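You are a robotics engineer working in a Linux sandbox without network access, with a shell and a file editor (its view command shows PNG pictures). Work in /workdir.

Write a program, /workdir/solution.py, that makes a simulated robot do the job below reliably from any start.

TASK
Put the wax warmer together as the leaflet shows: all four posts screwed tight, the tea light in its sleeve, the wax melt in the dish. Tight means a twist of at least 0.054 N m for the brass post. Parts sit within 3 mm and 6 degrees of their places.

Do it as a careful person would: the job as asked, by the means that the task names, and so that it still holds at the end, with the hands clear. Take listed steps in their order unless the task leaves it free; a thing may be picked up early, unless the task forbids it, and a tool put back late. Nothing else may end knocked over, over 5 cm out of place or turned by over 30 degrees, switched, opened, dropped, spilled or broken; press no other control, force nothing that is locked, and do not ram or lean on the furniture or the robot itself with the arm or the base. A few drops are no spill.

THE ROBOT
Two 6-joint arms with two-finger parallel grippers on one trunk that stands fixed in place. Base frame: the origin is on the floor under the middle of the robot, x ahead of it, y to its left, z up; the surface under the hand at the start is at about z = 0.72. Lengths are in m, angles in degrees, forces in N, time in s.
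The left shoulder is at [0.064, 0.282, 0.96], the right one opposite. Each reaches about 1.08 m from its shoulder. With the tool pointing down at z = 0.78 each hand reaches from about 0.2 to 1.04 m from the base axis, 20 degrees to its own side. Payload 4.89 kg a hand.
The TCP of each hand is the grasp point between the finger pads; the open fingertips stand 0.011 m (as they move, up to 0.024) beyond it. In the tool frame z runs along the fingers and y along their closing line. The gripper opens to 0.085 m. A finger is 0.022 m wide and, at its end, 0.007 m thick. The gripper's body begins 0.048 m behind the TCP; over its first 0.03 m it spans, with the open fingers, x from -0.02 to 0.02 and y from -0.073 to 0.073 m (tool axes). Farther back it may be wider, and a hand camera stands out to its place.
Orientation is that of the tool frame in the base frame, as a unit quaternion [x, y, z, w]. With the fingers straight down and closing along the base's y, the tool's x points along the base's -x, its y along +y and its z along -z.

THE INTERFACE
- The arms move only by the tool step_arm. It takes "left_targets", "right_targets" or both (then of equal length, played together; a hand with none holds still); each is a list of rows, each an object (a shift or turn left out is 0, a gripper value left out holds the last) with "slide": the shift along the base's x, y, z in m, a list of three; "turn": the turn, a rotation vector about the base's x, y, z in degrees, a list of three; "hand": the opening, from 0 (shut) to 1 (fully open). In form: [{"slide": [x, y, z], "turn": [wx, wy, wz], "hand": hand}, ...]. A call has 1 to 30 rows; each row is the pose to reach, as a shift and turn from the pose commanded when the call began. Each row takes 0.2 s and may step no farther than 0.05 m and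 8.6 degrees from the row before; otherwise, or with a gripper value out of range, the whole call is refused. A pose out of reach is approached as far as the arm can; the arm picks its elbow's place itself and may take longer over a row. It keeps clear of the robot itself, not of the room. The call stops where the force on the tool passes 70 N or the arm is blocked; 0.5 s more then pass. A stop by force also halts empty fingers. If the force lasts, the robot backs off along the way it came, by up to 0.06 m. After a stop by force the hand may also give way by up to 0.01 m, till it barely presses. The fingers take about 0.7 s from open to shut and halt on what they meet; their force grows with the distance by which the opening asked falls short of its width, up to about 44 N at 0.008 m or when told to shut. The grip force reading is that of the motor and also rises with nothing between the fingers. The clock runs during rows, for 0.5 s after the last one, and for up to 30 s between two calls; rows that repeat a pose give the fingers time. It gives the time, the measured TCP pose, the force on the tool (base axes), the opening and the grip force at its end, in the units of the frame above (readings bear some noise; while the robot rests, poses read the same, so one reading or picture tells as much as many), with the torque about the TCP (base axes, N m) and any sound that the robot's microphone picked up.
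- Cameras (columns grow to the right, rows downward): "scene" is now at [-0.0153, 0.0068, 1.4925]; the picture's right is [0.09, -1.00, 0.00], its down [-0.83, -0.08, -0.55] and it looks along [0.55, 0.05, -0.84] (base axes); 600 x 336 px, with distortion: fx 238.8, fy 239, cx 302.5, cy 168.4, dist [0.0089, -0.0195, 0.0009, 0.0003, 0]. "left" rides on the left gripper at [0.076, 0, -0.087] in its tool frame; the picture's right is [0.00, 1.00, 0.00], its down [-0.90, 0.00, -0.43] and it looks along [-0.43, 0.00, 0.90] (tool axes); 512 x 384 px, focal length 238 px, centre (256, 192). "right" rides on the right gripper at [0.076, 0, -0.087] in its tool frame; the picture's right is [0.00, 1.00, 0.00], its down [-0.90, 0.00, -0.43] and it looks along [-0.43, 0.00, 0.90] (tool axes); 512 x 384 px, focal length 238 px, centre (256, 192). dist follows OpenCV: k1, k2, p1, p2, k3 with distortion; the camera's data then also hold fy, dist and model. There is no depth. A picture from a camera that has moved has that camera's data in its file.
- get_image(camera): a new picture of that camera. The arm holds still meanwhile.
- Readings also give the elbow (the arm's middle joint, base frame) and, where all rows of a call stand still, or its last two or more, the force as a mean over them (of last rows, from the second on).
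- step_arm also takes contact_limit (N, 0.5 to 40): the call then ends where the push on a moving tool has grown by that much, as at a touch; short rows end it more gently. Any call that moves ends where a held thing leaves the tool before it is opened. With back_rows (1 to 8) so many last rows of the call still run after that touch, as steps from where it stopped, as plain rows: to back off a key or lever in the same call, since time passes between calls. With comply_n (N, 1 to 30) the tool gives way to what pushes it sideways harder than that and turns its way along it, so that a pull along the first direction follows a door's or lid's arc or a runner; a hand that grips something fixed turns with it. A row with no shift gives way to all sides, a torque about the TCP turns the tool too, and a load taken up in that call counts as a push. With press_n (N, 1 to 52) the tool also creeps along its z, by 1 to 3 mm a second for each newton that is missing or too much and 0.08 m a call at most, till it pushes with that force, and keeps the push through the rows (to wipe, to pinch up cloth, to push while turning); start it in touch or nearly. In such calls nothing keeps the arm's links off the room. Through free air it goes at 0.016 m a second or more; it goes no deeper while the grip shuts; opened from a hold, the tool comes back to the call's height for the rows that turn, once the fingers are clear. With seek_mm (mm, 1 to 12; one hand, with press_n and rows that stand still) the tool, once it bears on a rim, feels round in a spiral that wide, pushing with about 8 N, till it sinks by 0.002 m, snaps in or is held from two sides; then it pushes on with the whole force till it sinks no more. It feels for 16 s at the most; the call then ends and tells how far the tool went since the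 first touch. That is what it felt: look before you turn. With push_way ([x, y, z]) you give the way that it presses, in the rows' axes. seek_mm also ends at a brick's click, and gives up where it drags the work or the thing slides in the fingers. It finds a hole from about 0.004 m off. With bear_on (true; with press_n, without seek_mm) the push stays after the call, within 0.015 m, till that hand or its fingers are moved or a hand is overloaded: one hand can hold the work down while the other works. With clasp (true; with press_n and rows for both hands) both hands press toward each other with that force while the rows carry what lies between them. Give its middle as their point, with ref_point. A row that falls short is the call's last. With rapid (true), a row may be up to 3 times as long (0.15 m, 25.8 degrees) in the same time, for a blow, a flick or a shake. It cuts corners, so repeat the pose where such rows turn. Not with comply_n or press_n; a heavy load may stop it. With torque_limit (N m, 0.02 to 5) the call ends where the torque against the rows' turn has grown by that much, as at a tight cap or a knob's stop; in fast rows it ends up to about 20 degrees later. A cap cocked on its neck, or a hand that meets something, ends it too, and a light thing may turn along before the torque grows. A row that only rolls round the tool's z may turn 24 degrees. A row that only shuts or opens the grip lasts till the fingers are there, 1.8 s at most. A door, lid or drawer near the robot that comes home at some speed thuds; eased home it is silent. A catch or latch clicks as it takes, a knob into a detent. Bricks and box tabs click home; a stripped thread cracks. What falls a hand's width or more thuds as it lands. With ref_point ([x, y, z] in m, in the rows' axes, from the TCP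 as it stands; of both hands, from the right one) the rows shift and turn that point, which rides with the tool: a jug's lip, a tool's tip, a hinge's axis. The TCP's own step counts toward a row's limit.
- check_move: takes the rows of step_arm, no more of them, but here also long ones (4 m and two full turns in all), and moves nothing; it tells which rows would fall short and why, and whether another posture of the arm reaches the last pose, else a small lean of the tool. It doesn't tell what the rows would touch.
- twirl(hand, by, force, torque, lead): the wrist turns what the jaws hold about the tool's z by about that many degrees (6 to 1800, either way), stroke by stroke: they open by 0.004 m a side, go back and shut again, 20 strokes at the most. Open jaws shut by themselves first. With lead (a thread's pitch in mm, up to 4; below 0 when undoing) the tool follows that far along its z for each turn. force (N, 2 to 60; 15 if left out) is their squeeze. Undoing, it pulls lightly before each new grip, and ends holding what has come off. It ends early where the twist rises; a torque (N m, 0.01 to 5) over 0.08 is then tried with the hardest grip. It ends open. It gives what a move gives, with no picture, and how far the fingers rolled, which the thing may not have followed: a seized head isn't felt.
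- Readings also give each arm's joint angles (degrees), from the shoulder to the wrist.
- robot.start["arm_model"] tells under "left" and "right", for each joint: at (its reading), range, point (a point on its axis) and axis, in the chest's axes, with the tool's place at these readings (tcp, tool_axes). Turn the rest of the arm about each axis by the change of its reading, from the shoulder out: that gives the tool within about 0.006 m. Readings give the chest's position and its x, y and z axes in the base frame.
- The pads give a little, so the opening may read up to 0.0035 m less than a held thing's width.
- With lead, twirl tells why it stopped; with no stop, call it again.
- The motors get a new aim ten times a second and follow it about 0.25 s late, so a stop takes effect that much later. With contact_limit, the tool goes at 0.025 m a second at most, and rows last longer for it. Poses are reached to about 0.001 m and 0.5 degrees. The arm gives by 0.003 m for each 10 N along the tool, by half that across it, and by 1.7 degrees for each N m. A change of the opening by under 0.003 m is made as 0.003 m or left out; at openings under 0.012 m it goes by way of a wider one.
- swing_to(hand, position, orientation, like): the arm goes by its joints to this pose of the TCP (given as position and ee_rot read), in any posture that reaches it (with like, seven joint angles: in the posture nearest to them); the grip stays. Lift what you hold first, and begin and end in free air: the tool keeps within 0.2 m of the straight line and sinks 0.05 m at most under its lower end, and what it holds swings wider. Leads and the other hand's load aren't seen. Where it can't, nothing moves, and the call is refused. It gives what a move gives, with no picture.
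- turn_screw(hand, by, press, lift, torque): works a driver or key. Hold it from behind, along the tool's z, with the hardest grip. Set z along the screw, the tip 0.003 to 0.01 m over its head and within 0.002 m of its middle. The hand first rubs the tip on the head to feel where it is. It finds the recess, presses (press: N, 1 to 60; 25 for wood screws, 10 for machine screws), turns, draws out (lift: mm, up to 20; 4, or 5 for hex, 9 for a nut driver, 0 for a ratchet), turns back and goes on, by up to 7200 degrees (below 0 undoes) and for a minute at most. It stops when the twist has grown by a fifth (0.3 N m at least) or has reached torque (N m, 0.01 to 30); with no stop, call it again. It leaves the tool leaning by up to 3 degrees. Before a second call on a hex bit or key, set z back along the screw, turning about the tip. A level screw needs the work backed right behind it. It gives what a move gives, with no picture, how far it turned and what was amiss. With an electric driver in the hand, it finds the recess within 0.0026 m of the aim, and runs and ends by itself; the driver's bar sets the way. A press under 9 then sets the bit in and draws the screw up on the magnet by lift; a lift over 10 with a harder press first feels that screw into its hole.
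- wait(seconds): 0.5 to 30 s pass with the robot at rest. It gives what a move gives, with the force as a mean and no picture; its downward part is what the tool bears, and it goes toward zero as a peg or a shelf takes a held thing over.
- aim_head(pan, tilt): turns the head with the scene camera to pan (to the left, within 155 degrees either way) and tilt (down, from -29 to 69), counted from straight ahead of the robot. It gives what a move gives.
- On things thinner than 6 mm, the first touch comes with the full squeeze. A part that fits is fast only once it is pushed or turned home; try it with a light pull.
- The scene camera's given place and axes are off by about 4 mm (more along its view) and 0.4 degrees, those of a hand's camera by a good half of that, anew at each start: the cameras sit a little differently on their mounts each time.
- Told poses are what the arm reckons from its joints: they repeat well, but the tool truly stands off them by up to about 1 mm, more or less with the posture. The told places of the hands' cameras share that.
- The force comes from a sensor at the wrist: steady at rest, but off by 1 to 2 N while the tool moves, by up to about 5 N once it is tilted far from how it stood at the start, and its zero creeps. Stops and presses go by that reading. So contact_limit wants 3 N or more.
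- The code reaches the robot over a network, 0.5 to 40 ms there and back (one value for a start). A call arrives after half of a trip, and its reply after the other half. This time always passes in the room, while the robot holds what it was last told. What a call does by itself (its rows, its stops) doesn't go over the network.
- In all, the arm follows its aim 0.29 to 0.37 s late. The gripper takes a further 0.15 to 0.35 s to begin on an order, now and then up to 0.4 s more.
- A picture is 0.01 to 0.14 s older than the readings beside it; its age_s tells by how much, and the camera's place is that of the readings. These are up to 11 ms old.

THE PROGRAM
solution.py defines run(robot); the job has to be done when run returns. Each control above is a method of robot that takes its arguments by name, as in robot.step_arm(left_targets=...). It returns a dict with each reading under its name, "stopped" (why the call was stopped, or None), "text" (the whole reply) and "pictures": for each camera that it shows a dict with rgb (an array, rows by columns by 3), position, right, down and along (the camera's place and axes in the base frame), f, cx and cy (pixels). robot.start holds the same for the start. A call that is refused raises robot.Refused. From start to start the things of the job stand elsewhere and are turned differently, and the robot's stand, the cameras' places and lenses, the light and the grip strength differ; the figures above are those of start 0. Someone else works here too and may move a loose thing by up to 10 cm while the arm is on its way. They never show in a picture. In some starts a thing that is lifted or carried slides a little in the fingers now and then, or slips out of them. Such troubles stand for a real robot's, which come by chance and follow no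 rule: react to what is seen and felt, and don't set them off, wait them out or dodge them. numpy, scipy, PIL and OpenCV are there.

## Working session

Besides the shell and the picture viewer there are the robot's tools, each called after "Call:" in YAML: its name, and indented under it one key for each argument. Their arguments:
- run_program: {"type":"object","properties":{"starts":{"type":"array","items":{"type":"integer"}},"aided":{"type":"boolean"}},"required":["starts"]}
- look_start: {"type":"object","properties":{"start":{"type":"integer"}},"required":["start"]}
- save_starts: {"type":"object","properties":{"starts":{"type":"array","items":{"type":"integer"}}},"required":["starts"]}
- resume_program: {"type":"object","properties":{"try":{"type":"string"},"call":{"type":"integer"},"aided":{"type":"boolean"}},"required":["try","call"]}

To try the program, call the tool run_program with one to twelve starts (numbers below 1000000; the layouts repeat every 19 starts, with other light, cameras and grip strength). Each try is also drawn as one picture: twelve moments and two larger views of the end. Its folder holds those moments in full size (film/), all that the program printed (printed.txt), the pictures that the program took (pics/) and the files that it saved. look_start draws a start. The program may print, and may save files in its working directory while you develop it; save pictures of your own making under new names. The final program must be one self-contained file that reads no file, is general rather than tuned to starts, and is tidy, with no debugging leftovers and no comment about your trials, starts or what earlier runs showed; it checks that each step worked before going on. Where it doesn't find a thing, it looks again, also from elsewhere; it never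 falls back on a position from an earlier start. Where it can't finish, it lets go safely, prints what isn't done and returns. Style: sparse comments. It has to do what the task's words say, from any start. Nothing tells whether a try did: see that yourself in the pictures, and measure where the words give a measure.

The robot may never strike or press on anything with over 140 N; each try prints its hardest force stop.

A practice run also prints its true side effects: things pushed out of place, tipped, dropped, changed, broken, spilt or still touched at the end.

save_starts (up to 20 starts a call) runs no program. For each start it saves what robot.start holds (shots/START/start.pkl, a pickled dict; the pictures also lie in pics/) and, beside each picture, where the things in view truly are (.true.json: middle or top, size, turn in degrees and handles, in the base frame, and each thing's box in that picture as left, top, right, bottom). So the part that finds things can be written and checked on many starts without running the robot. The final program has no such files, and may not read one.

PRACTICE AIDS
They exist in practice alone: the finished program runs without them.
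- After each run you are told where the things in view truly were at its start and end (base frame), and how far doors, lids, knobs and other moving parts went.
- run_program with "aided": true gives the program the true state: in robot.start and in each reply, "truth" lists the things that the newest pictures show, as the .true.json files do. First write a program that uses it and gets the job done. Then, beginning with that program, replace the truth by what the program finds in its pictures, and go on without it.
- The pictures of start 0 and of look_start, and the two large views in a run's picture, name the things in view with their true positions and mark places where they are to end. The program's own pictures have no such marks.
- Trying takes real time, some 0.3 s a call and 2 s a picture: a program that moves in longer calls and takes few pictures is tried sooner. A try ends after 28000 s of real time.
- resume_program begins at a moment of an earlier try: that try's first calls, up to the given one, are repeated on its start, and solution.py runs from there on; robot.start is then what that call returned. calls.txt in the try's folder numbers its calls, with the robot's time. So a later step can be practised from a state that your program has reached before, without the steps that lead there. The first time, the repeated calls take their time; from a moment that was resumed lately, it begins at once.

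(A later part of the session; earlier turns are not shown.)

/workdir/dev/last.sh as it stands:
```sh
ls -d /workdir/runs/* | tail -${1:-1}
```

View /workdir/pics/a.png

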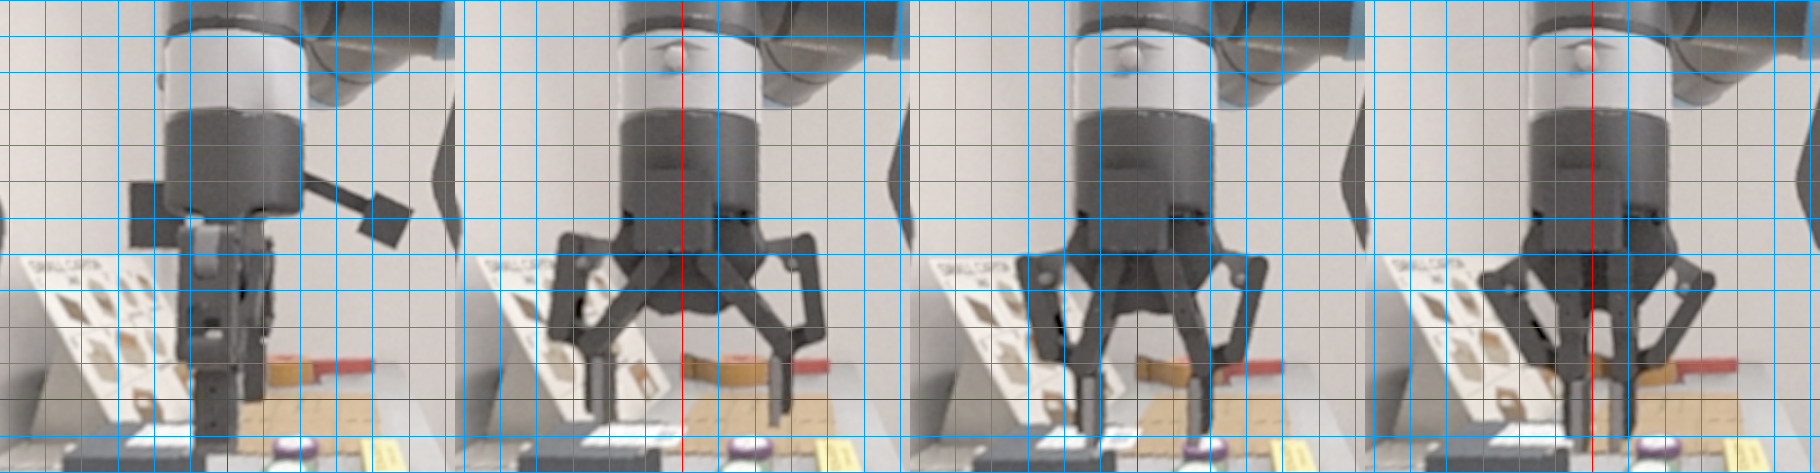

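```bash
cd /workdir; cat > dev/p1_core.py <<'E'
"""Assembles the wax warmer: posts, tea light, sleeve, top ring, dish, wax melt."""
from collections import namedtuple
from dataclasses import dataclass

import cv2
import numpy as np
from scipy.optimize import least_squares
from scipy.spatial.transform import Rotation

UP = np.array([0.0, 0.0, 1.0])
DOWN = np.diag([-1.0, 1.0, -1.0])
rad = np.radians

# Sizes of the kit, in m.
BASE_RADIUS, BASE_TOP, COLLAR_RADIUS, COLLAR_TOP = 0.052, 0.020, 0.0225, 0.026
HOLE_CIRCLE, RING_BORE = 0.040, 0.0235
POST_RADIUS, POST_LENGTH, STUD, SHOULDER, STUD_DROP, THREAD_MM = 0.006, 0.091, 0.008, 0.081, 0.0045, 0.8
RACK_PITCH, RACK_TOP, RACK_FLOOR = 0.048, 0.026, 0.004
TIGHT = 0.054

# grip: width between the pads; tips: fingertips above the part's foot; seat: its foot above the bench when fitted.
Kind = namedtuple('Kind', 'radius height grip tips seat')
PARTS = {
    'tea light': Kind(0.019, 0.016, 0.038, 0.0075, 0.020),
    'sleeve': Kind(0.027, 0.046, 0.054, 0.028, 0.020),
    'top ring': Kind(0.052, 0.015, 0.031, 0.002, 0.093),
    'dish': Kind(0.029, 0.024, 0.058, 0.010, 0.102),
    'wax melt': Kind(0.016, 0.020, 0.032, 0.011, 0.112),
}


class Trouble(Exception):
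    """A step did not work out."""


def turn(vector):
    return Rotation.from_rotvec(vector).as_matrix()


def spin(angle):
    return turn([0.0, 0.0, angle])


def aim(heading, pitch=0.0):
    """Tool axes: fingers down, camera looking along heading, fingertips swung that way by pitch."""
    return spin(heading) @ turn([0.0, -pitch, 0.0]) @ DOWN


def way(angle):
    return np.stack([np.cos(angle), np.sin(angle), np.zeros_like(angle)], -1)


def bearing(vector):
    return np.arctan2(vector[..., 1], vector[..., 0])


def wrap(angle, period=2 * np.pi):
    return (angle + period / 2) % period - period / 2


def unit(vector):
    return vector / np.maximum(np.linalg.norm(vector, axis=-1, keepdims=True), 1e-12)


def gap(a, b):
    return float(np.hypot(*(np.asarray(a)[:2] - np.asarray(b)[:2])))


def tip_reach(width):
    """How far the fingertips stand beyond the TCP at this opening."""
    return np.sqrt(0.057 ** 2 - (width / 2 - 0.005) ** 2) - 0.033
E
cat > dev/p3_arm.py <<'E'


# ---------------------------------------------------------------- moving

class Obstacles:
    """Boxes (middle, axes, half sizes) and upright cylinders (x, y, radius, top) over the bench."""

    def __init__(self, floor, boxes=(), cylinders=()):
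        self.floor, self.boxes, self.cylinders = floor, list(boxes), list(cylinders)

    def distance(self, points):
        nearest = np.ones(points.shape[:-1])
        for middle, axes, half in self.boxes:
            out = np.abs((points - middle) @ axes) - half
            nearest = np.minimum(nearest, np.linalg.norm(np.maximum(out, 0), axis=-1) + np.minimum(out.max(-1), 0))
        for x, y, radius, top in self.cylinders:
            side, over = np.hypot(points[..., 0] - x, points[..., 1] - y) - radius, points[..., 2] - top
            outside = np.hypot(np.maximum(side, 0), np.maximum(over, 0))
            nearest = np.minimum(nearest, outside + np.minimum(np.maximum(side, over), 0))
        return nearest


def hand_spheres(width):
    """Spheres (x, y, z, radius) in the tool frame; the first twelve are the fingers."""
    tip, half = tip_reach(width), width / 2
    pairs = [(x, s) for x in (-1, 1) for s in (-1, 1)]
    spheres = [(0.007 * x, s * (half + 0.004), tip - 0.004, 0.0045) for x, s in pairs]
    spheres += [(0.005 * x, s * (half + 0.007), tip - back, 0.008) for x, s in pairs for back in (0.015, 0.029)]
    knee, hip = np.array([half + 0.024, tip - 0.049]), np.array([0.053 + 0.1 * width, -0.064 - 0.25 * width])
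    for y, z in (knee, (knee + hip) / 2, hip, (half + 0.004, tip - 0.048)):
        spheres += [(0.009 * x, s * y, z, 0.012) for x, s in pairs]
    spheres += [(0, y, -0.073, 0.025) for y in (-0.02, 0.02)]
    spheres += [(0, 0, z, 0.041) for z in (-0.118, -0.15, -0.18, -0.21)] + [(0, 0, -0.255, 0.052)]
    spheres += [(x, y, -0.098, 0.018) for x in (0.087, -0.042) for y in (-0.012, 0.012)] + [(0.056, 0, -0.113, 0.012)]
    return np.array(spheres)


class Arm:
    UPPER, FORE, ASIDE, WRIST, TOOL = 0.425, 0.392, 0.134, 0.1, 0.242

    def __init__(self, robot, name):
        self.robot, self.name, self.state = robot, name, robot.start
        self.side = 1 if name == 'right' else -1
        self.root = np.array([0.06, -0.42 * self.side, 0.96])
        self.load = np.zeros((0, 4))

    def call(self, control, **arguments):
        self.state = getattr(self.robot, control)(**arguments)
        return self.state

    def rows(self, rows, **options):
        return self.call('step_arm', **{self.name + '_targets': rows}, **options)

    def reading(self, name):
        return self.state[f'{self.name}_{name}']

    @property
    def position(self):
        return np.array(self.reading('position'), float)

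    @property
    def axes(self):
        return Rotation.from_quat(self.reading('ee_rot')).as_matrix()

    @property
    def width(self):
        return self.reading('gripper_width')

    def posture(self, positions, axes):
        """For each pose: reach to spare, swing and roll angles, and points along the arm."""
        tool = axes[:, :, 2]
        wrist = positions - self.TOOL * tool
        out = wrist - self.root
        span = np.maximum(np.hypot(out[:, 0], out[:, 1]), self.ASIDE + 1e-6)
        swing = bearing(out) - self.side * np.arcsin(self.ASIDE / span)
        ahead, left = way(swing), way(swing + np.pi / 2)
        link = unit(np.cross(tool, left))
        bend = wrist - self.WRIST * link
        far, high = ((bend - self.root) * ahead).sum(1), bend[:, 2] - self.root[2]
        stretch = np.hypot(far, high)
        lift = np.arctan2(high, far) + np.arccos(
            np.clip((self.UPPER ** 2 + stretch ** 2 - self.FORE ** 2) / (2 * self.UPPER * stretch), -1, 1))
        elbow = self.root + self.UPPER * (np.cos(lift)[:, None] * ahead + np.sin(lift)[:, None] * UP)
        roll = np.arctan2((np.cross(-axes[:, :, 0], link) * tool).sum(1), (-axes[:, :, 0] * link).sum(1))
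        spare = np.minimum(self.UPPER + self.FORE - 0.006 - stretch, np.minimum(span - 0.2, stretch - 0.2))
        spare = np.minimum(spare, (rad(168) - np.abs(roll)) * 0.1)
        end = bend - self.side * self.ASIDE * left
        points = [elbow + (end - elbow) * t for t in np.linspace(0, 1, 9)]
        points += [end + (bend - end) * t for t in (-0.1, 0.5, 1.0)] + [bend - 0.02 * link, (bend + wrist) / 2]
        return spare, swing, roll, np.stack(points, 1)

    def clearance(self, obstacles, positions, axes, width, load=None):
        """Free space round arm, hand and load at each pose; -1 where the pose is out of reach."""
        positions, axes = np.reshape(positions, (-1, 3)), np.reshape(axes, (-1, 3, 3))
        spare, _, _, links = self.posture(positions, axes)
        hand = hand_spheres(width)
        spheres = np.vstack([hand, self.load if load is None else load])
        points = np.concatenate([positions[:, None] + np.einsum('nij,mj->nmi', axes, spheres[:, :3]), links], 1)
        radii = np.concatenate([spheres[:, 3], np.full(links.shape[1], 0.052)])
        may_go_low = np.zeros(len(radii))
        may_go_low[:12] = may_go_low[len(hand):len(spheres)] = 0.03
        free = np.minimum(obstacles.distance(points), points[..., 2] - obstacles.floor + may_go_low) - radii
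        return np.where(spare > 0, free.min(1), -1.0)

    def unfold(self, position, axes):
        """A pose as position, lean and heading, the heading counted so that the wrist stays within its turn."""
        tool = axes[:, 2]
        lean = unit(np.cross(-UP, tool)) * np.arccos(np.clip(-tool[2], -1, 1))
        _, swing, roll, _ = self.posture(position[None], axes[None])
        near = swing[0] + roll[0]
        return np.r_[position, lean[:2], near + wrap(bearing(-(turn(-lean) @ axes)[:, 0]) - near)]

    @staticmethod
    def between(start, end, step, angle):
        change = end - start
        swing = np.hypot(change[3], change[4]) + abs(change[5]) / (1 if np.abs(change[:5]).max() > 0.004 else 2)
        count = int(max(1, np.ceil(np.linalg.norm(change[:3]) / step), np.ceil(swing / angle)))
        path = start + change * np.linspace(0, 1, count + 1)[:, None]
        zero = np.zeros(len(path))
        return path[:, :3], turn(np.c_[path[:, 3:5], zero]) @ turn(np.c_[zero, zero, path[:, 5]]) @ DOWN

    def route(self, obstacles, position, axes, width, margin=0.015):
        """Waypoints of a free path; near its ends it may be as tight as they are."""
        start, goal = self.unfold(self.position, self.axes), self.unfold(position, axes)
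        ends = self.clearance(obstacles, [self.position, position], [self.axes, axes], width)
        if ends[1] < -0.5:
            raise Trouble('a place is out of reach')

        def free(a, b):
            positions, frames = self.between(a, b, 0.012, rad(6))
            need = margin
            for end, room in zip((start, goal), ends):
                need = np.minimum(need, room - 0.002 + 0.2 * np.linalg.norm(positions - end[:3], axis=1))
            return (self.clearance(obstacles, positions, frames, width) >= np.maximum(need, -0.5))[1:].all()

        random = np.random.default_rng(0)
        options = [[]]
        for rise in (0.02, 0.05, 0.09):
            high = max(start[2], goal[2]) + rise
            options.append([np.r_[end[:2], high, end[3:]] for end in (start, goal)])
        for spread in np.linspace(0.3, 2.0, 400):
            shares = np.sort(random.uniform(size=random.integers(1, 4)))
            jitter = spread * random.normal(size=(len(shares), 6)) * [0.06, 0.06, 0.04, 0.2, 0.2, 0.4]
            jitter[:, 2] = np.abs(jitter[:, 2])
            options.append(list(start + shares[:, None] * (goal - start) + jitter))
        for vias in options:
            stops = [start, *vias, goal]
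            if all(free(a, b) for a, b in zip(stops, stops[1:])):
                return stops
        raise Trouble('no free path')

    def follow(self, stops, step=0.03, hand=None, **options):
        """Runs through the waypoints; gives the reason of a stop, if any."""
        legs = [self.between(a, b, step, rad(8)) for a, b in zip(stops, stops[1:])]
        poses = [pose for positions, frames in legs for pose in zip(positions[1:], frames[1:])]
        poses += [poses[-1]] * 2
        origin, frame = legs[0][0][0], legs[0][1][0]
        while poses:
            rows = []
            while poses and len(rows) < 30:
                twist = Rotation.from_matrix(poses[0][1] @ frame.T).as_rotvec(degrees=True)
                if np.linalg.norm(twist) > 160:
                    break
                last = poses.pop(0)
                rows.append({'slide': (last[0] - origin).tolist(), 'turn': twist.tolist()})
            if hand is not None:
                rows[0]['hand'] = min(1.0, hand / 0.085)
            origin, frame = last
            if self.rows(rows, **options)['stopped']:
                return self.state['stopped']
        return None

    def line(self, position, axes=None, **options):
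        axes = self.axes if axes is None else axes
        return self.follow([self.unfold(self.position, self.axes), self.unfold(position, axes)], **options)

    def travel(self, obstacles, position, axes, hand=None):
        stops = self.route(obstacles, position, axes, max(self.width, hand or 0))
        if self.follow(stops, step=0.025 if len(self.load) else 0.04, hand=hand):
            raise Trouble(self.state['stopped'])

    def settle(self, position, axes):
        for _ in range(3):
            off = Rotation.from_matrix(axes @ self.axes.T).magnitude()
            if np.linalg.norm(position - self.position) < 0.00035 and off < rad(0.3):
                break
            self.line(position, axes, step=0.01)

    def touch(self, position, axes=None, step=0.0015, force=4):
        """Creeps toward the position; tells whether something was met."""
        return bool(self.line(position, axes, step=step, contact_limit=force))

    def open(self, width):
        self.rows([{'hand': min(1.0, width / 0.085)}])

    def close(self):
        self.rows([{'hand': 0.0}])
        return self.width
E
cat > dev/a1.py <<'E'

import pickle
NAMES = {'tea light': 'tea light', 'sleeve': 'amber glass sleeve', 'top ring': 'top ring', 'dish': 'melt dish', 'wax melt': 'wax melt', 'base': 'warmer base'}
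class Aided:
    def __init__(s, robot):
        s.robot = robot; s.arm = Arm(robot, 'right'); s.left = Arm(robot, 'left'); s.T = {}; s.z = 0.72; s.n = 0
        s.take(robot.start['truth']); s.rack = sorted([np.array(t['centre']) for t in s.P], key=lambda p: p[1])
        s.fitted = []; s.done = []; s.inrack = list(s.rack)
    def take(s, T):
        s.P = [t for t in T if t['name'] == 'brass post']
        for t in T:
            if t['name'] in s.T and t['name'] != 'brass post' and 'yaw' in t and gap(t['centre'], s.T[t['name']]['centre']) > 0.015 and NAMES.get(getattr(s, 'held', None)) != t['name']:
                print('   MOVED', t['name'], s.T[t['name']]['centre'], t['centre'], t['tilt'], 'at', s.tag)
            s.T[t['name']] = t
    def look(s, tag):
        s.tag = tag
        r = s.robot.get_image(camera='right'); s.take(r['truth'])
        q = dict(r['pictures']['right']); q['truth'] = r['truth']; q['state'] = {k: v for k, v in s.arm.state.items() if k not in ('pictures', 'arm_model', 'truth')}
        q['rgb'] = cv2.imencode('.png', q['rgb'])[1]
        pickle.dump(q, open('%03d_%s.pkl' % (s.n, tag.replace(' ', '')), 'wb')); s.n += 1
    def at(s, n): return np.r_[s.T[NAMES[n]]['centre'][:2], s.z]
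    def yaw(s, n): return rad(s.T[NAMES[n]]['yaw'])
    def holes(s): return s.at('base') + UP * BASE_TOP + HOLE_CIRCLE * way(s.yaw('base') + rad(45) + np.arange(4) * np.pi / 2)
    def obst(s, skip=None):
        r = s.rack[-1]; I = np.eye(3)
        boxes = [(np.array([r[0], r[1] + 0.39, 1.0]), I, np.array([0.23, 0.3, 1.0])), (np.array([r[0] - 0.28, r[1] + 0.385, 0.51]), I, np.array([0.06, 0.3, 0.5])),
                 (np.array([r[0] + 0.35, 0, 1]), I, np.array([0.1, 2, 1])), (np.array([r[0], r[1] - 0.072, s.z]), I, np.array([0.016, 0.096, RACK_TOP]))]
        L = s.T.get('wax warmer leaflet') or dict(centre=[r[0] + 0.15, r[1] - 0.25, 0], yaw=-90)
        A = spin(rad(L['yaw'] + 90)); foot = np.r_[L['centre'][:2], s.z] - 0.094 * A[:, 0]; B = A @ turn([0, rad(27), 0])
        boxes.append((foot + B @ [0.02, 0, 0.144], B, np.array([0.02, 0.21, 0.144])))
        cyl = [(*s.at(n)[:2], k.radius, s.z + k.height + (k.seat if n in s.done else 0)) for n, k in PARTS.items() if n != skip]
        cyl += [(*s.at('base')[:2], BASE_RADIUS, s.z + COLLAR_TOP)] + [(*s.holes()[k][:2], POST_RADIUS, s.z + 0.106) for k in s.fitted]
        cyl += [(*p[:2], POST_RADIUS, s.z + 0.095) for p in s.inrack]
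        for n in ('label feeder', 'wax melt box', 'cedar candle tin'):
            if n in s.T: t = s.T[n]; cyl.append((*t['centre'][:2], np.hypot(*t['size'][:2]) / 2, t['foot_top_z'][1]))
        return Obstacles(s.z, boxes, cyl)
    def best(s, ob, cands, width, rise=0.05):
        P = np.array([c[0] for c in cands]); A = np.array([c[1] for c in cands]); cost = np.array([c[2] for c in cands])
        free = np.min([s.arm.clearance(ob, P + UP * h, A, width) for h in (0, rise / 2, rise)], 0)
        roll = s.arm.posture(P, A)[2]
        k = np.argmax(np.minimum(free, 0.025) * 100 - cost - 0.1 * np.abs(roll) - 10 * (free < 0.002))
        print('    grasp', np.round(np.degrees(cands[k][3:])), 'free %.3f' % free[k])
        return cands[k]
    def inhand(s, n, tag):
        s.look(tag)
        t = min(s.P, key=lambda t: np.linalg.norm(t['centre'] - s.arm.position)) if n == 'post' else s.T[NAMES[n]]
        d = s.arm.axes.T @ (t['centre'] - s.arm.position)
        print('    inhand', tag, np.round(d * 1000, 1), 'tilt', t['tilt'], 'w', s.arm.width, s.arm.reading('finger_force'))
        return t
    def post(s, k):
        a = s.arm; p = s.inrack.pop(0); ob = s.obst(); G = np.r_[p[:2], s.z + RACK_FLOOR + SHOULDER - 0.015]
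        c = [(G + (0.012 - tip_reach(0.012)) * aim(h, t)[:, 2], aim(h, t), (t - rad(30)) * 3, h, t) for h in rad(np.arange(-30, 120, 5.)) for t in rad([30, 35, 40, 45, 50])]
        P, A, *_ = s.best(ob, c, 0.03)
        a.travel(ob, P + UP * 0.045, A, hand=0.03); s.look('rack')
        a.line(P, A, step=0.015); a.settle(P, A); s.look('rack2'); a.close(); s.look('grip post')
        a.line(P + UP * 0.05, A, step=0.012); s.inhand('post', 'lift post')
        tip = A.T @ (np.r_[p[:2], s.z + RACK_FLOOR] - P); a.load = np.array([[*(tip + A.T @ UP * h), 0.007] for h in (0.006, 0.02, 0.04)])
        a.travel(ob, s.holes()[k] + UP * 0.03 - A @ tip, A); t = s.inhand('post', 'carry post')
        tip = a.axes.T @ (np.r_[t['centre'][:2], t['foot_top_z'][0]] - a.position) if t['tilt'] < 1 else tip
        Q = s.holes()[k] - A @ tip
        a.line(Q + UP * 0.005, A, step=0.01); a.settle(Q + UP * 0.005, A); s.inhand('post', 'over hole')
        m = a.touch(Q - UP * 0.008, A); print('  post', k, 'depth %.1f' % ((Q - a.position)[2] * 1000), m, a.reading('ft_force'))
        a.open(0.03); a.load = a.load[:0]; a.line(a.position + UP * 0.05, A); s.look('stood'); s.fitted.append(k)
        H = s.holes()[k] + UP * (SHOULDER - STUD_DROP + tip_reach(0.012) - 0.024)
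        h = bearing(H - a.root) + rad(60); a.travel(s.obst(), H + UP * 0.05, aim(h)); s.look('before twirl')
        H = s.holes()[k] + UP * (SHOULDER - STUD_DROP + tip_reach(0.012) - 0.024)
        a.line(H, aim(h), step=0.015); a.settle(H, aim(h)); tot = 0
        for i in range(3):
            r = a.call('twirl', hand='right', by=1000, force=20, torque=0.06, lead=0.8); tot += r['fingers rolled']
            if r['stopped']: break
        a.line(a.position, aim(h)); zero = np.mean([a.call('wait', seconds=0.5)['right_moment'][2] for _ in range(4)]); a.close()
        a.rows([{}] * 4 + [{'turn': [0, 0, -3 * (i + 1)]} for i in range(12)], press_n=6)
        M = [a.rows([{'turn': [0, 0, -3]}] * 2, press_n=6)['right_moment'][2] - zero for i in range(6)]
        print('  twirled', tot, r['stopped'], np.round(M, 2), s.T['warmer base']['yaw'], end=' ')
        a.open(0.03); a.line(a.position + UP * 0.05); s.look('tight'); print(s.T['warmer base']['yaw'])
    def part(s, n):
        a = s.arm; K = PARTS[n]; wide = min(0.085, K.grip + (0.016 if n == 'top ring' else 0.026))
        for i in range(6):
            ob = s.obst(n); p = s.at(n); c = []
            for h in (s.yaw(n) + np.arange(4) * np.pi / 2 if n == 'top ring' else rad(np.arange(0, 360, 10.))):
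                for t in rad([0] if n == 'top ring' else [0, 15, 25, 35, 45, 52, -15, -25, -35, -45, -52]):
                    A = aim(h, t); tips = p + way(h) * 0.008 * np.sin(t) + UP * (max(0.002, K.tips - 0.02 * abs(np.sin(t))) + 0.011 * abs(np.sin(t)))
                    if n == 'top ring': tips = tips + A[:, 1] * 0.0364
                    c.append((tips - tip_reach(K.grip) * A[:, 2], A, abs(t) * 2 + 2 * (t != 0), h, t))
            P, A, _, h, t = s.best(ob, c, wide, 0.06)
            a.travel(s.obst(), P + UP * 0.06, A, hand=0.085); s.look('see ' + n)
            if gap(p, s.at(n)) > 0.003: continue
            a.line(P + UP * 0.02, A, step=0.015, hand=wide); s.look('near ' + n)
            if gap(p, s.at(n)) > 0.003: a.line(P + UP * 0.06, A); continue
            a.line(P, A, step=0.008); a.close(); s.held = n; s.inhand(n, 'grip ' + n)
            foot = A.T @ (p - P); a.load = np.array([[*(foot + A.T @ (way(b) * (K.radius - 0.008) + UP * 0.007)), 0.009] for b in rad(np.arange(0, 360, 30.))])
            a.line(P + UP * 0.05, A, step=0.012); s.inhand(n, 'lift ' + n)
            if t == 0: break
            spots = np.array([[x, y, s.z] for x in s.rack[0][0] - np.arange(0.07, 0.26, 0.02) for y in np.arange(-0.2, 0.3, 0.02)])
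            spots = spots[(ob.distance(spots + UP * 0.005) > 0.07) & (np.linalg.norm(spots[:, :2] - a.root[:2], axis=1) < 0.85)]
            q = spots[np.argmin(np.linalg.norm(spots - p, axis=1))]
            a.travel(ob, q + UP * 0.02 - A @ foot, A); s.inhand(n, 'stage ' + n); a.touch(q - UP * 0.004 - A @ foot, A, step=0.002); a.open(wide); a.load = a.load[:0]
            a.line(a.position + UP * 0.06, A); s.look('staged ' + n); s.held = None
        ob = s.obst(n); b = s.at('base')
        h2 = s.yaw('base') + wrap(bearing(b - a.root) - s.yaw('base'), np.pi / 2); A = aim(h2); top = max(K.seat, 0.106) + 0.02
        a.travel(ob, b + UP * top - A @ foot, A); s.inhand(n, 'carry ' + n)
        b = s.at('base'); Q = b + UP * K.seat - A @ foot; clear = {'tea light': 0.012, 'sleeve': 0.022, 'top ring': 0.014, 'dish': 0.012, 'wax melt': 0.02}[n]
        a.line(b + UP * top - A @ foot, A); a.line(Q + UP * clear, A, step=0.01, contact_limit=5); a.settle(Q + UP * clear, A); s.inhand(n, 'over ' + n)
        m = a.touch(Q - UP * 0.012, A); print('  ', n, 'short %.1f' % ((a.position - Q)[2] * 1000), m, a.reading('ft_force'))
        s.inhand(n, 'down ' + n)
        a.open(K.grip + 0.008); a.load = a.load[:0]; a.line(np.r_[a.position[:2], max(a.position[2] + 0.04, s.z + 0.15)], A, step=0.015); a.open(0.085); s.look('placed ' + n); s.done.append(n); s.held = None
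        t = s.T[NAMES[n]]; print('   placed', n, np.round((s.at(n) - s.at('base')) * 1000), t['tilt'], t['foot_top_z'])

def run(robot):
    s = Aided(robot); a = s.arm
    s.left.line(np.array([0.22, 0.22, 1.08]), aim(0), step=0.04)
    a.state = s.left.state
    try:
        for dh, t, z in ((0, 0, 0.11), (0, 0, 0.08), (90, 0, 0.08), (-90, 0, 0.08), (150, 0, 0.08), (0, 30, 0.07), (0, -25, 0.09)):
            b = s.at('base'); a.travel(s.obst(), b + UP * z, aim(bearing(b - a.root) + rad(dh), rad(t))); s.look('cal')
        for k in range(4): s.post(k)
        for n in PARTS: s.part(n)
    except Trouble as e:
        print('TROUBLE', e, s.tag)
E
cat dev/p1_core.py dev/p3_arm.py dev/a1.py > solution.py
```

```text
(no output)
```

Call:
run_program:
  starts: [0]
  aided: true

```text
start 0: the program ran to its end; ended at 775 s after 244 calls; force stops 0; side effects: ww sleeve is still touched; picture: runs/010_start0/film.png
truly, at the start (base frame, m): warmer base middle [0.434, 0.095, 0.733], turned -151.0 degrees; tea light middle [0.506, 0.206, 0.728], turned -92.0 degrees; amber glass sleeve middle [0.428, 0.34, 0.743], turned 150.0 degrees; top ring middle [0.433, -0.129, 0.727], turned 106.0 degrees; melt dish middle [0.465, -0.252, 0.732], turned 168.0 degrees; wax melt middle [0.554, -0.022, 0.73], turned -80.0 degrees; brass post middle [0.59, 0.337, 0.769], turned -90.0 degrees; brass post middle [0.59, 0.289, 0.769], turned -90.0 degrees; brass post middle [0.59, 0.241, 0.769], turned -90.0 degrees; brass post middle [0.59, 0.193, 0.769], turned -90.0 degrees; wax warmer leaflet middle [0.724, 0.145, 0.848], turned -94.0 degrees; address label middle [0.568, -0.415, 0.795], turned -90.0 degrees; wax melt box middle [0.375, -0.335, 0.736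], turned -88.0 degrees; label feeder middle [0.606, -0.415, 0.757], turned -90.0 degrees; cedar candle tin middle [0.46, -0.41, 0.741], turned -90.0 degrees; pigment jar middle [0.53, 0.703, 0.884], turned -90.0 degrees
truly, at the end (base frame, m): warmer base middle [0.505, 0.247, 0.773], turned -159.0 degrees; tea light middle [0.537, 0.23, 0.728], turned -172.0 degrees; amber glass sleeve middle [0.378, 0.277, 0.796], turned -139.0 degrees; top ring middle [0.433, -0.129, 0.727], turned 106.0 degrees; wax melt middle [0.554, -0.022, 0.73], turned -80.0 degrees; brass post middle [0.553, 0.255, 0.808], turned 67.0 degrees; brass post middle [0.56, 0.258, 0.752], turned 67.0 degrees; brass post middle [0.54, 0.205, 0.747], turned 65.0 degrees; brass post middle [0.532, 0.202, 0.803], turned -114.0 degrees; wax warmer leaflet middle [0.724, 0.145, 0.848], turned -94.0 degrees
st [10.9 -0.2 30. ] tilt 0 w 0.012 44.0
    inhand over hole [10.3 -0.2 29.9] tilt 1 w 0.012 44.3
  post 1 depth 4.4 True [0.7, 0.2, 1.1]
  twirled 1433.0 the twist at the wrist rose to the torque asked for [0.14 0.12 0.06 0.11 0.15 0.15] 76.0    MOVED warmer base [0.442, 0.016, 0.733] [0.444, -0.021, 0.733] 0 at tight
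19.0
    grasp [70. 30.] free 0.025
    inhand lift post [10.4 -0.4 29.6] tilt 0 w 0.012 44.1
    inhand carry post [10.1  0.2 29.6] tilt 0 w 0.012 44.2
    inhand over hole [10.  -0.  29.8] tilt 0 w 0.012 43.8
  post 2 depth 4.5 True [1.0, 0.8, 0.7]
  twirled 1408.0 the twist at the wrist rose to the torque asked for [0.13 0.14 0.16 0.16 0.15 0.11] 20.0 19.0
    grasp [45. 30.] free 0.030
    inhand lift post [ 9.8  0.  29.6] tilt 0 w 0.0116 43.6
    inhand carry post [ 9.7  0.4 30.4] tilt 0 w 0.012 43.5
    inhand over hole [ 9.5  0.4 29.8] tilt 0 w 0.012 44.3
  post 3 depth 4.1 True [-0.1, 1.9, 1.9]
  twirled 1408.0 the twist at the wrist rose to the torque asked for [0.14 0.16 0.15 0.12 0.09 0.13] 19.0 21.0
    grasp [40.  0.] free 0.031
    inhand grip tea light [ 0.2 -0.2 22. ] tilt 0 w 0.0376 43.0
    inhand lift tea light [ 0.1 -0.  21.7] tilt 1 w 0.0376 43.5
    inhand carry tea light [ 0.  -0.1 22.1] tilt 1 w 0.0376 43.5
    inhand over tea light [-0.4  0.2 22.3] tilt 1 w 0.0376 42.7
   tea light short 19.8 True [-1.6, -0.5, 2.1]
    inhand down tea light [-0.3  0.2 22.6] tilt 1 w 0.0376 43.7
   placed tea light [0. 0. 0.] 1 [0.817, 0.833]
    grasp [60.  0.] free 0.027
   MOVED warmer base [0.445, -0.023, 0.81] [0.439, 0.317, 0.78] 9 at see sleeve
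   MOVED tea light [0.445, -0.023, 0.825] [0.44, 0.315, 0.795] 9 at see sleeve
    grasp [110.   0.] free -0.004
   MOVED warmer base [0.439, 0.317, 0.78] [0.502, 0.244, 0.773] 83 at see sleeve
   MOVED tea light [0.44, 0.315, 0.795] [0.537, 0.23, 0.728] 0 at see sleeve
   MOVED amber glass sleeve [0.428, 0.336, 0.747] [0.465, 0.289, 0.747] 90 at see sleeve
    grasp [120.   0.] free 0.003
   MOVED amber glass sleeve [0.465, 0.289, 0.747] [0.455, 0.27, 0.747] 90 at see sleeve
    grasp [330.  15.] free 0.012
    inhand grip sleeve [ 1.   0.3 17.9] tilt 90 w 0.0547 43.7
    inhand lift sleeve [ 1.6  0.  17.9] tilt 91 w 0.0547 43.8
    inhand stage sleeve [ 1.3  0.5 17.5] tilt 91 w 0.0547 43.3
    grasp [40.  0.] free 0.032
    inhand grip sleeve [ 0.9  0.4 21. ] tilt 90 w 0.0456 43.2
    inhand lift sleeve [ 1.1 -0.3 21. ] tilt 90 w 0.0456 43.3
TROUBLE a place is out of reach lift sleeve
```

```bash
cd /workdir; D=$(sh dev/last.sh); cut -c1-200 $D/printed.txt
```

```text
    grasp [70. 30.] free 0.025
    inhand lift post [10.4  0.4 29.9] tilt 1 w 0.012 43.5
    inhand carry post [10.7 -0.4 29.9] tilt 1 w 0.012 43.8
    inhand over hole [10.2  0.  30.1] tilt 1 w 0.012 44.4
  post 0 depth 4.3 True [1.0, 1.4, 1.7]
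  twirled 1497.0 the twist at the wrist rose to the torque asked for [0.16 0.09 0.16 0.17 0.12 0.11] -151.0    MOVED warmer base [0.434, 0.095, 0.733] [0.442, 0.016, 0.733] 0 at tight
76.0
    grasp [70. 30.] free 0.025
    inhand lift post [10.5  0.2 29.4] tilt 1 w 0.012 43.5
    inhand carry post [10.9 -0.2 30. ] tilt 0 w 0.012 44.0
    inhand over hole [10.3 -0.2 29.9] tilt 1 w 0.012 44.3
  post 1 depth 4.4 True [0.7, 0.2, 1.1]
  twirled 1433.0 the twist at the wrist rose to the torque asked for [0.14 0.12 0.06 0.11 0.15 0.15] 76.0    MOVED warmer base [0.442, 0.016, 0.733] [0.444, -0.021, 0.733] 0 at tight
19.0
    grasp [70. 30.] free 0.025
    inhand lift post [10.4 -0.4 29.6] tilt 0 w 0.012 44.1
    inhand carry post [10.1  0.2 29.6] tilt 0 w 0.012 44.2
    inhand over hole [10.  -0.  29.8] tilt 0 w 0.012 43.8
  post 2 depth 4.5 True [1.0, 0.8, 0.7]
  twirled 1408.0 the twist at the wrist rose to the torque asked for [0.13 0.14 0.16 0.16 0.15 0.11] 20.0 19.0
    grasp [45. 30.] free 0.030
    inhand lift post [ 9.8  0.  29.6] tilt 0 w 0.0116 43.6
    inhand carry post [ 9.7  0.4 30.4] tilt 0 w 0.012 43.5
    inhand over hole [ 9.5  0.4 29.8] tilt 0 w 0.012 44.3
  post 3 depth 4.1 True [-0.1, 1.9, 1.9]
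  twirled 1408.0 the twist at the wrist rose to the torque asked for [0.14 0.16 0.15 0.12 0.09 0.13] 19.0 21.0
    grasp [40.  0.] free 0.031
    inhand grip tea light [ 0.2 -0.2 22. ] tilt 0 w 0.0376 43.0
    inhand lift tea light [ 0.1 -0.  21.7] tilt 1 w 0.0376 43.5
    inhand carry tea light [ 0.  -0.1 22.1] tilt 1 w 0.0376 43.5
    inhand over tea light [-0.4  0.2 22.3] tilt 1 w 0.0376 42.7
   tea light short 19.8 True [-1.6, -0.5, 2.1]
    inhand down tea light [-0.3  0.2 22.6] tilt 1 w 0.0376 43.7
   placed tea light [0. 0. 0.] 1 [0.817, 0.833]
    grasp [60.  0.] free 0.027
   MOVED warmer base [0.445, -0.023, 0.81] [0.439, 0.317, 0.78] 9 at see sleeve
   MOVED tea light [0.445, -0.023, 0.825] [0.44, 0.315, 0.795] 9 at see sleeve
    grasp [110.   0.] free -0.004
   MOVED warmer base [0.439, 0.317, 0.78] [0.502, 0.244, 0.773] 83 at see sleeve
   MOVED tea light [0.44, 0.315, 0.795] [0.537, 0.23, 0.728] 0 at see sleeve
   MOVED amber glass sleeve [0.428, 0.336, 0.747] [0.465, 0.289, 0.747] 90 at see sleeve
    grasp [120.   0.] free 0.003
   MOVED amber glass sleeve [0.465, 0.289, 0.747] [0.455, 0.27, 0.747] 90 at see sleeve
    grasp [330.  15.] free 0.012
    inhand grip sleeve [ 1.   0.3 17.9] tilt 90 w 0.0547 43.7
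    inhand lift sleeve [ 1.6  0.  17.9] tilt 91 w 0.0547 43.8
    inhand stage sleeve [ 1.3  0.5 17.5] tilt 91 w 0.0547 43.3
    grasp [40.  0.] free 0.032
    inhand grip sleeve [ 0.9  0.4 21. ] tilt 90 w 0.0456 43.2
    inhand lift sleeve [ 1.1 -0.3 21. ] tilt 90 w 0.0456 43.3
TROUBLE a place is out of reach lift sleeve
```

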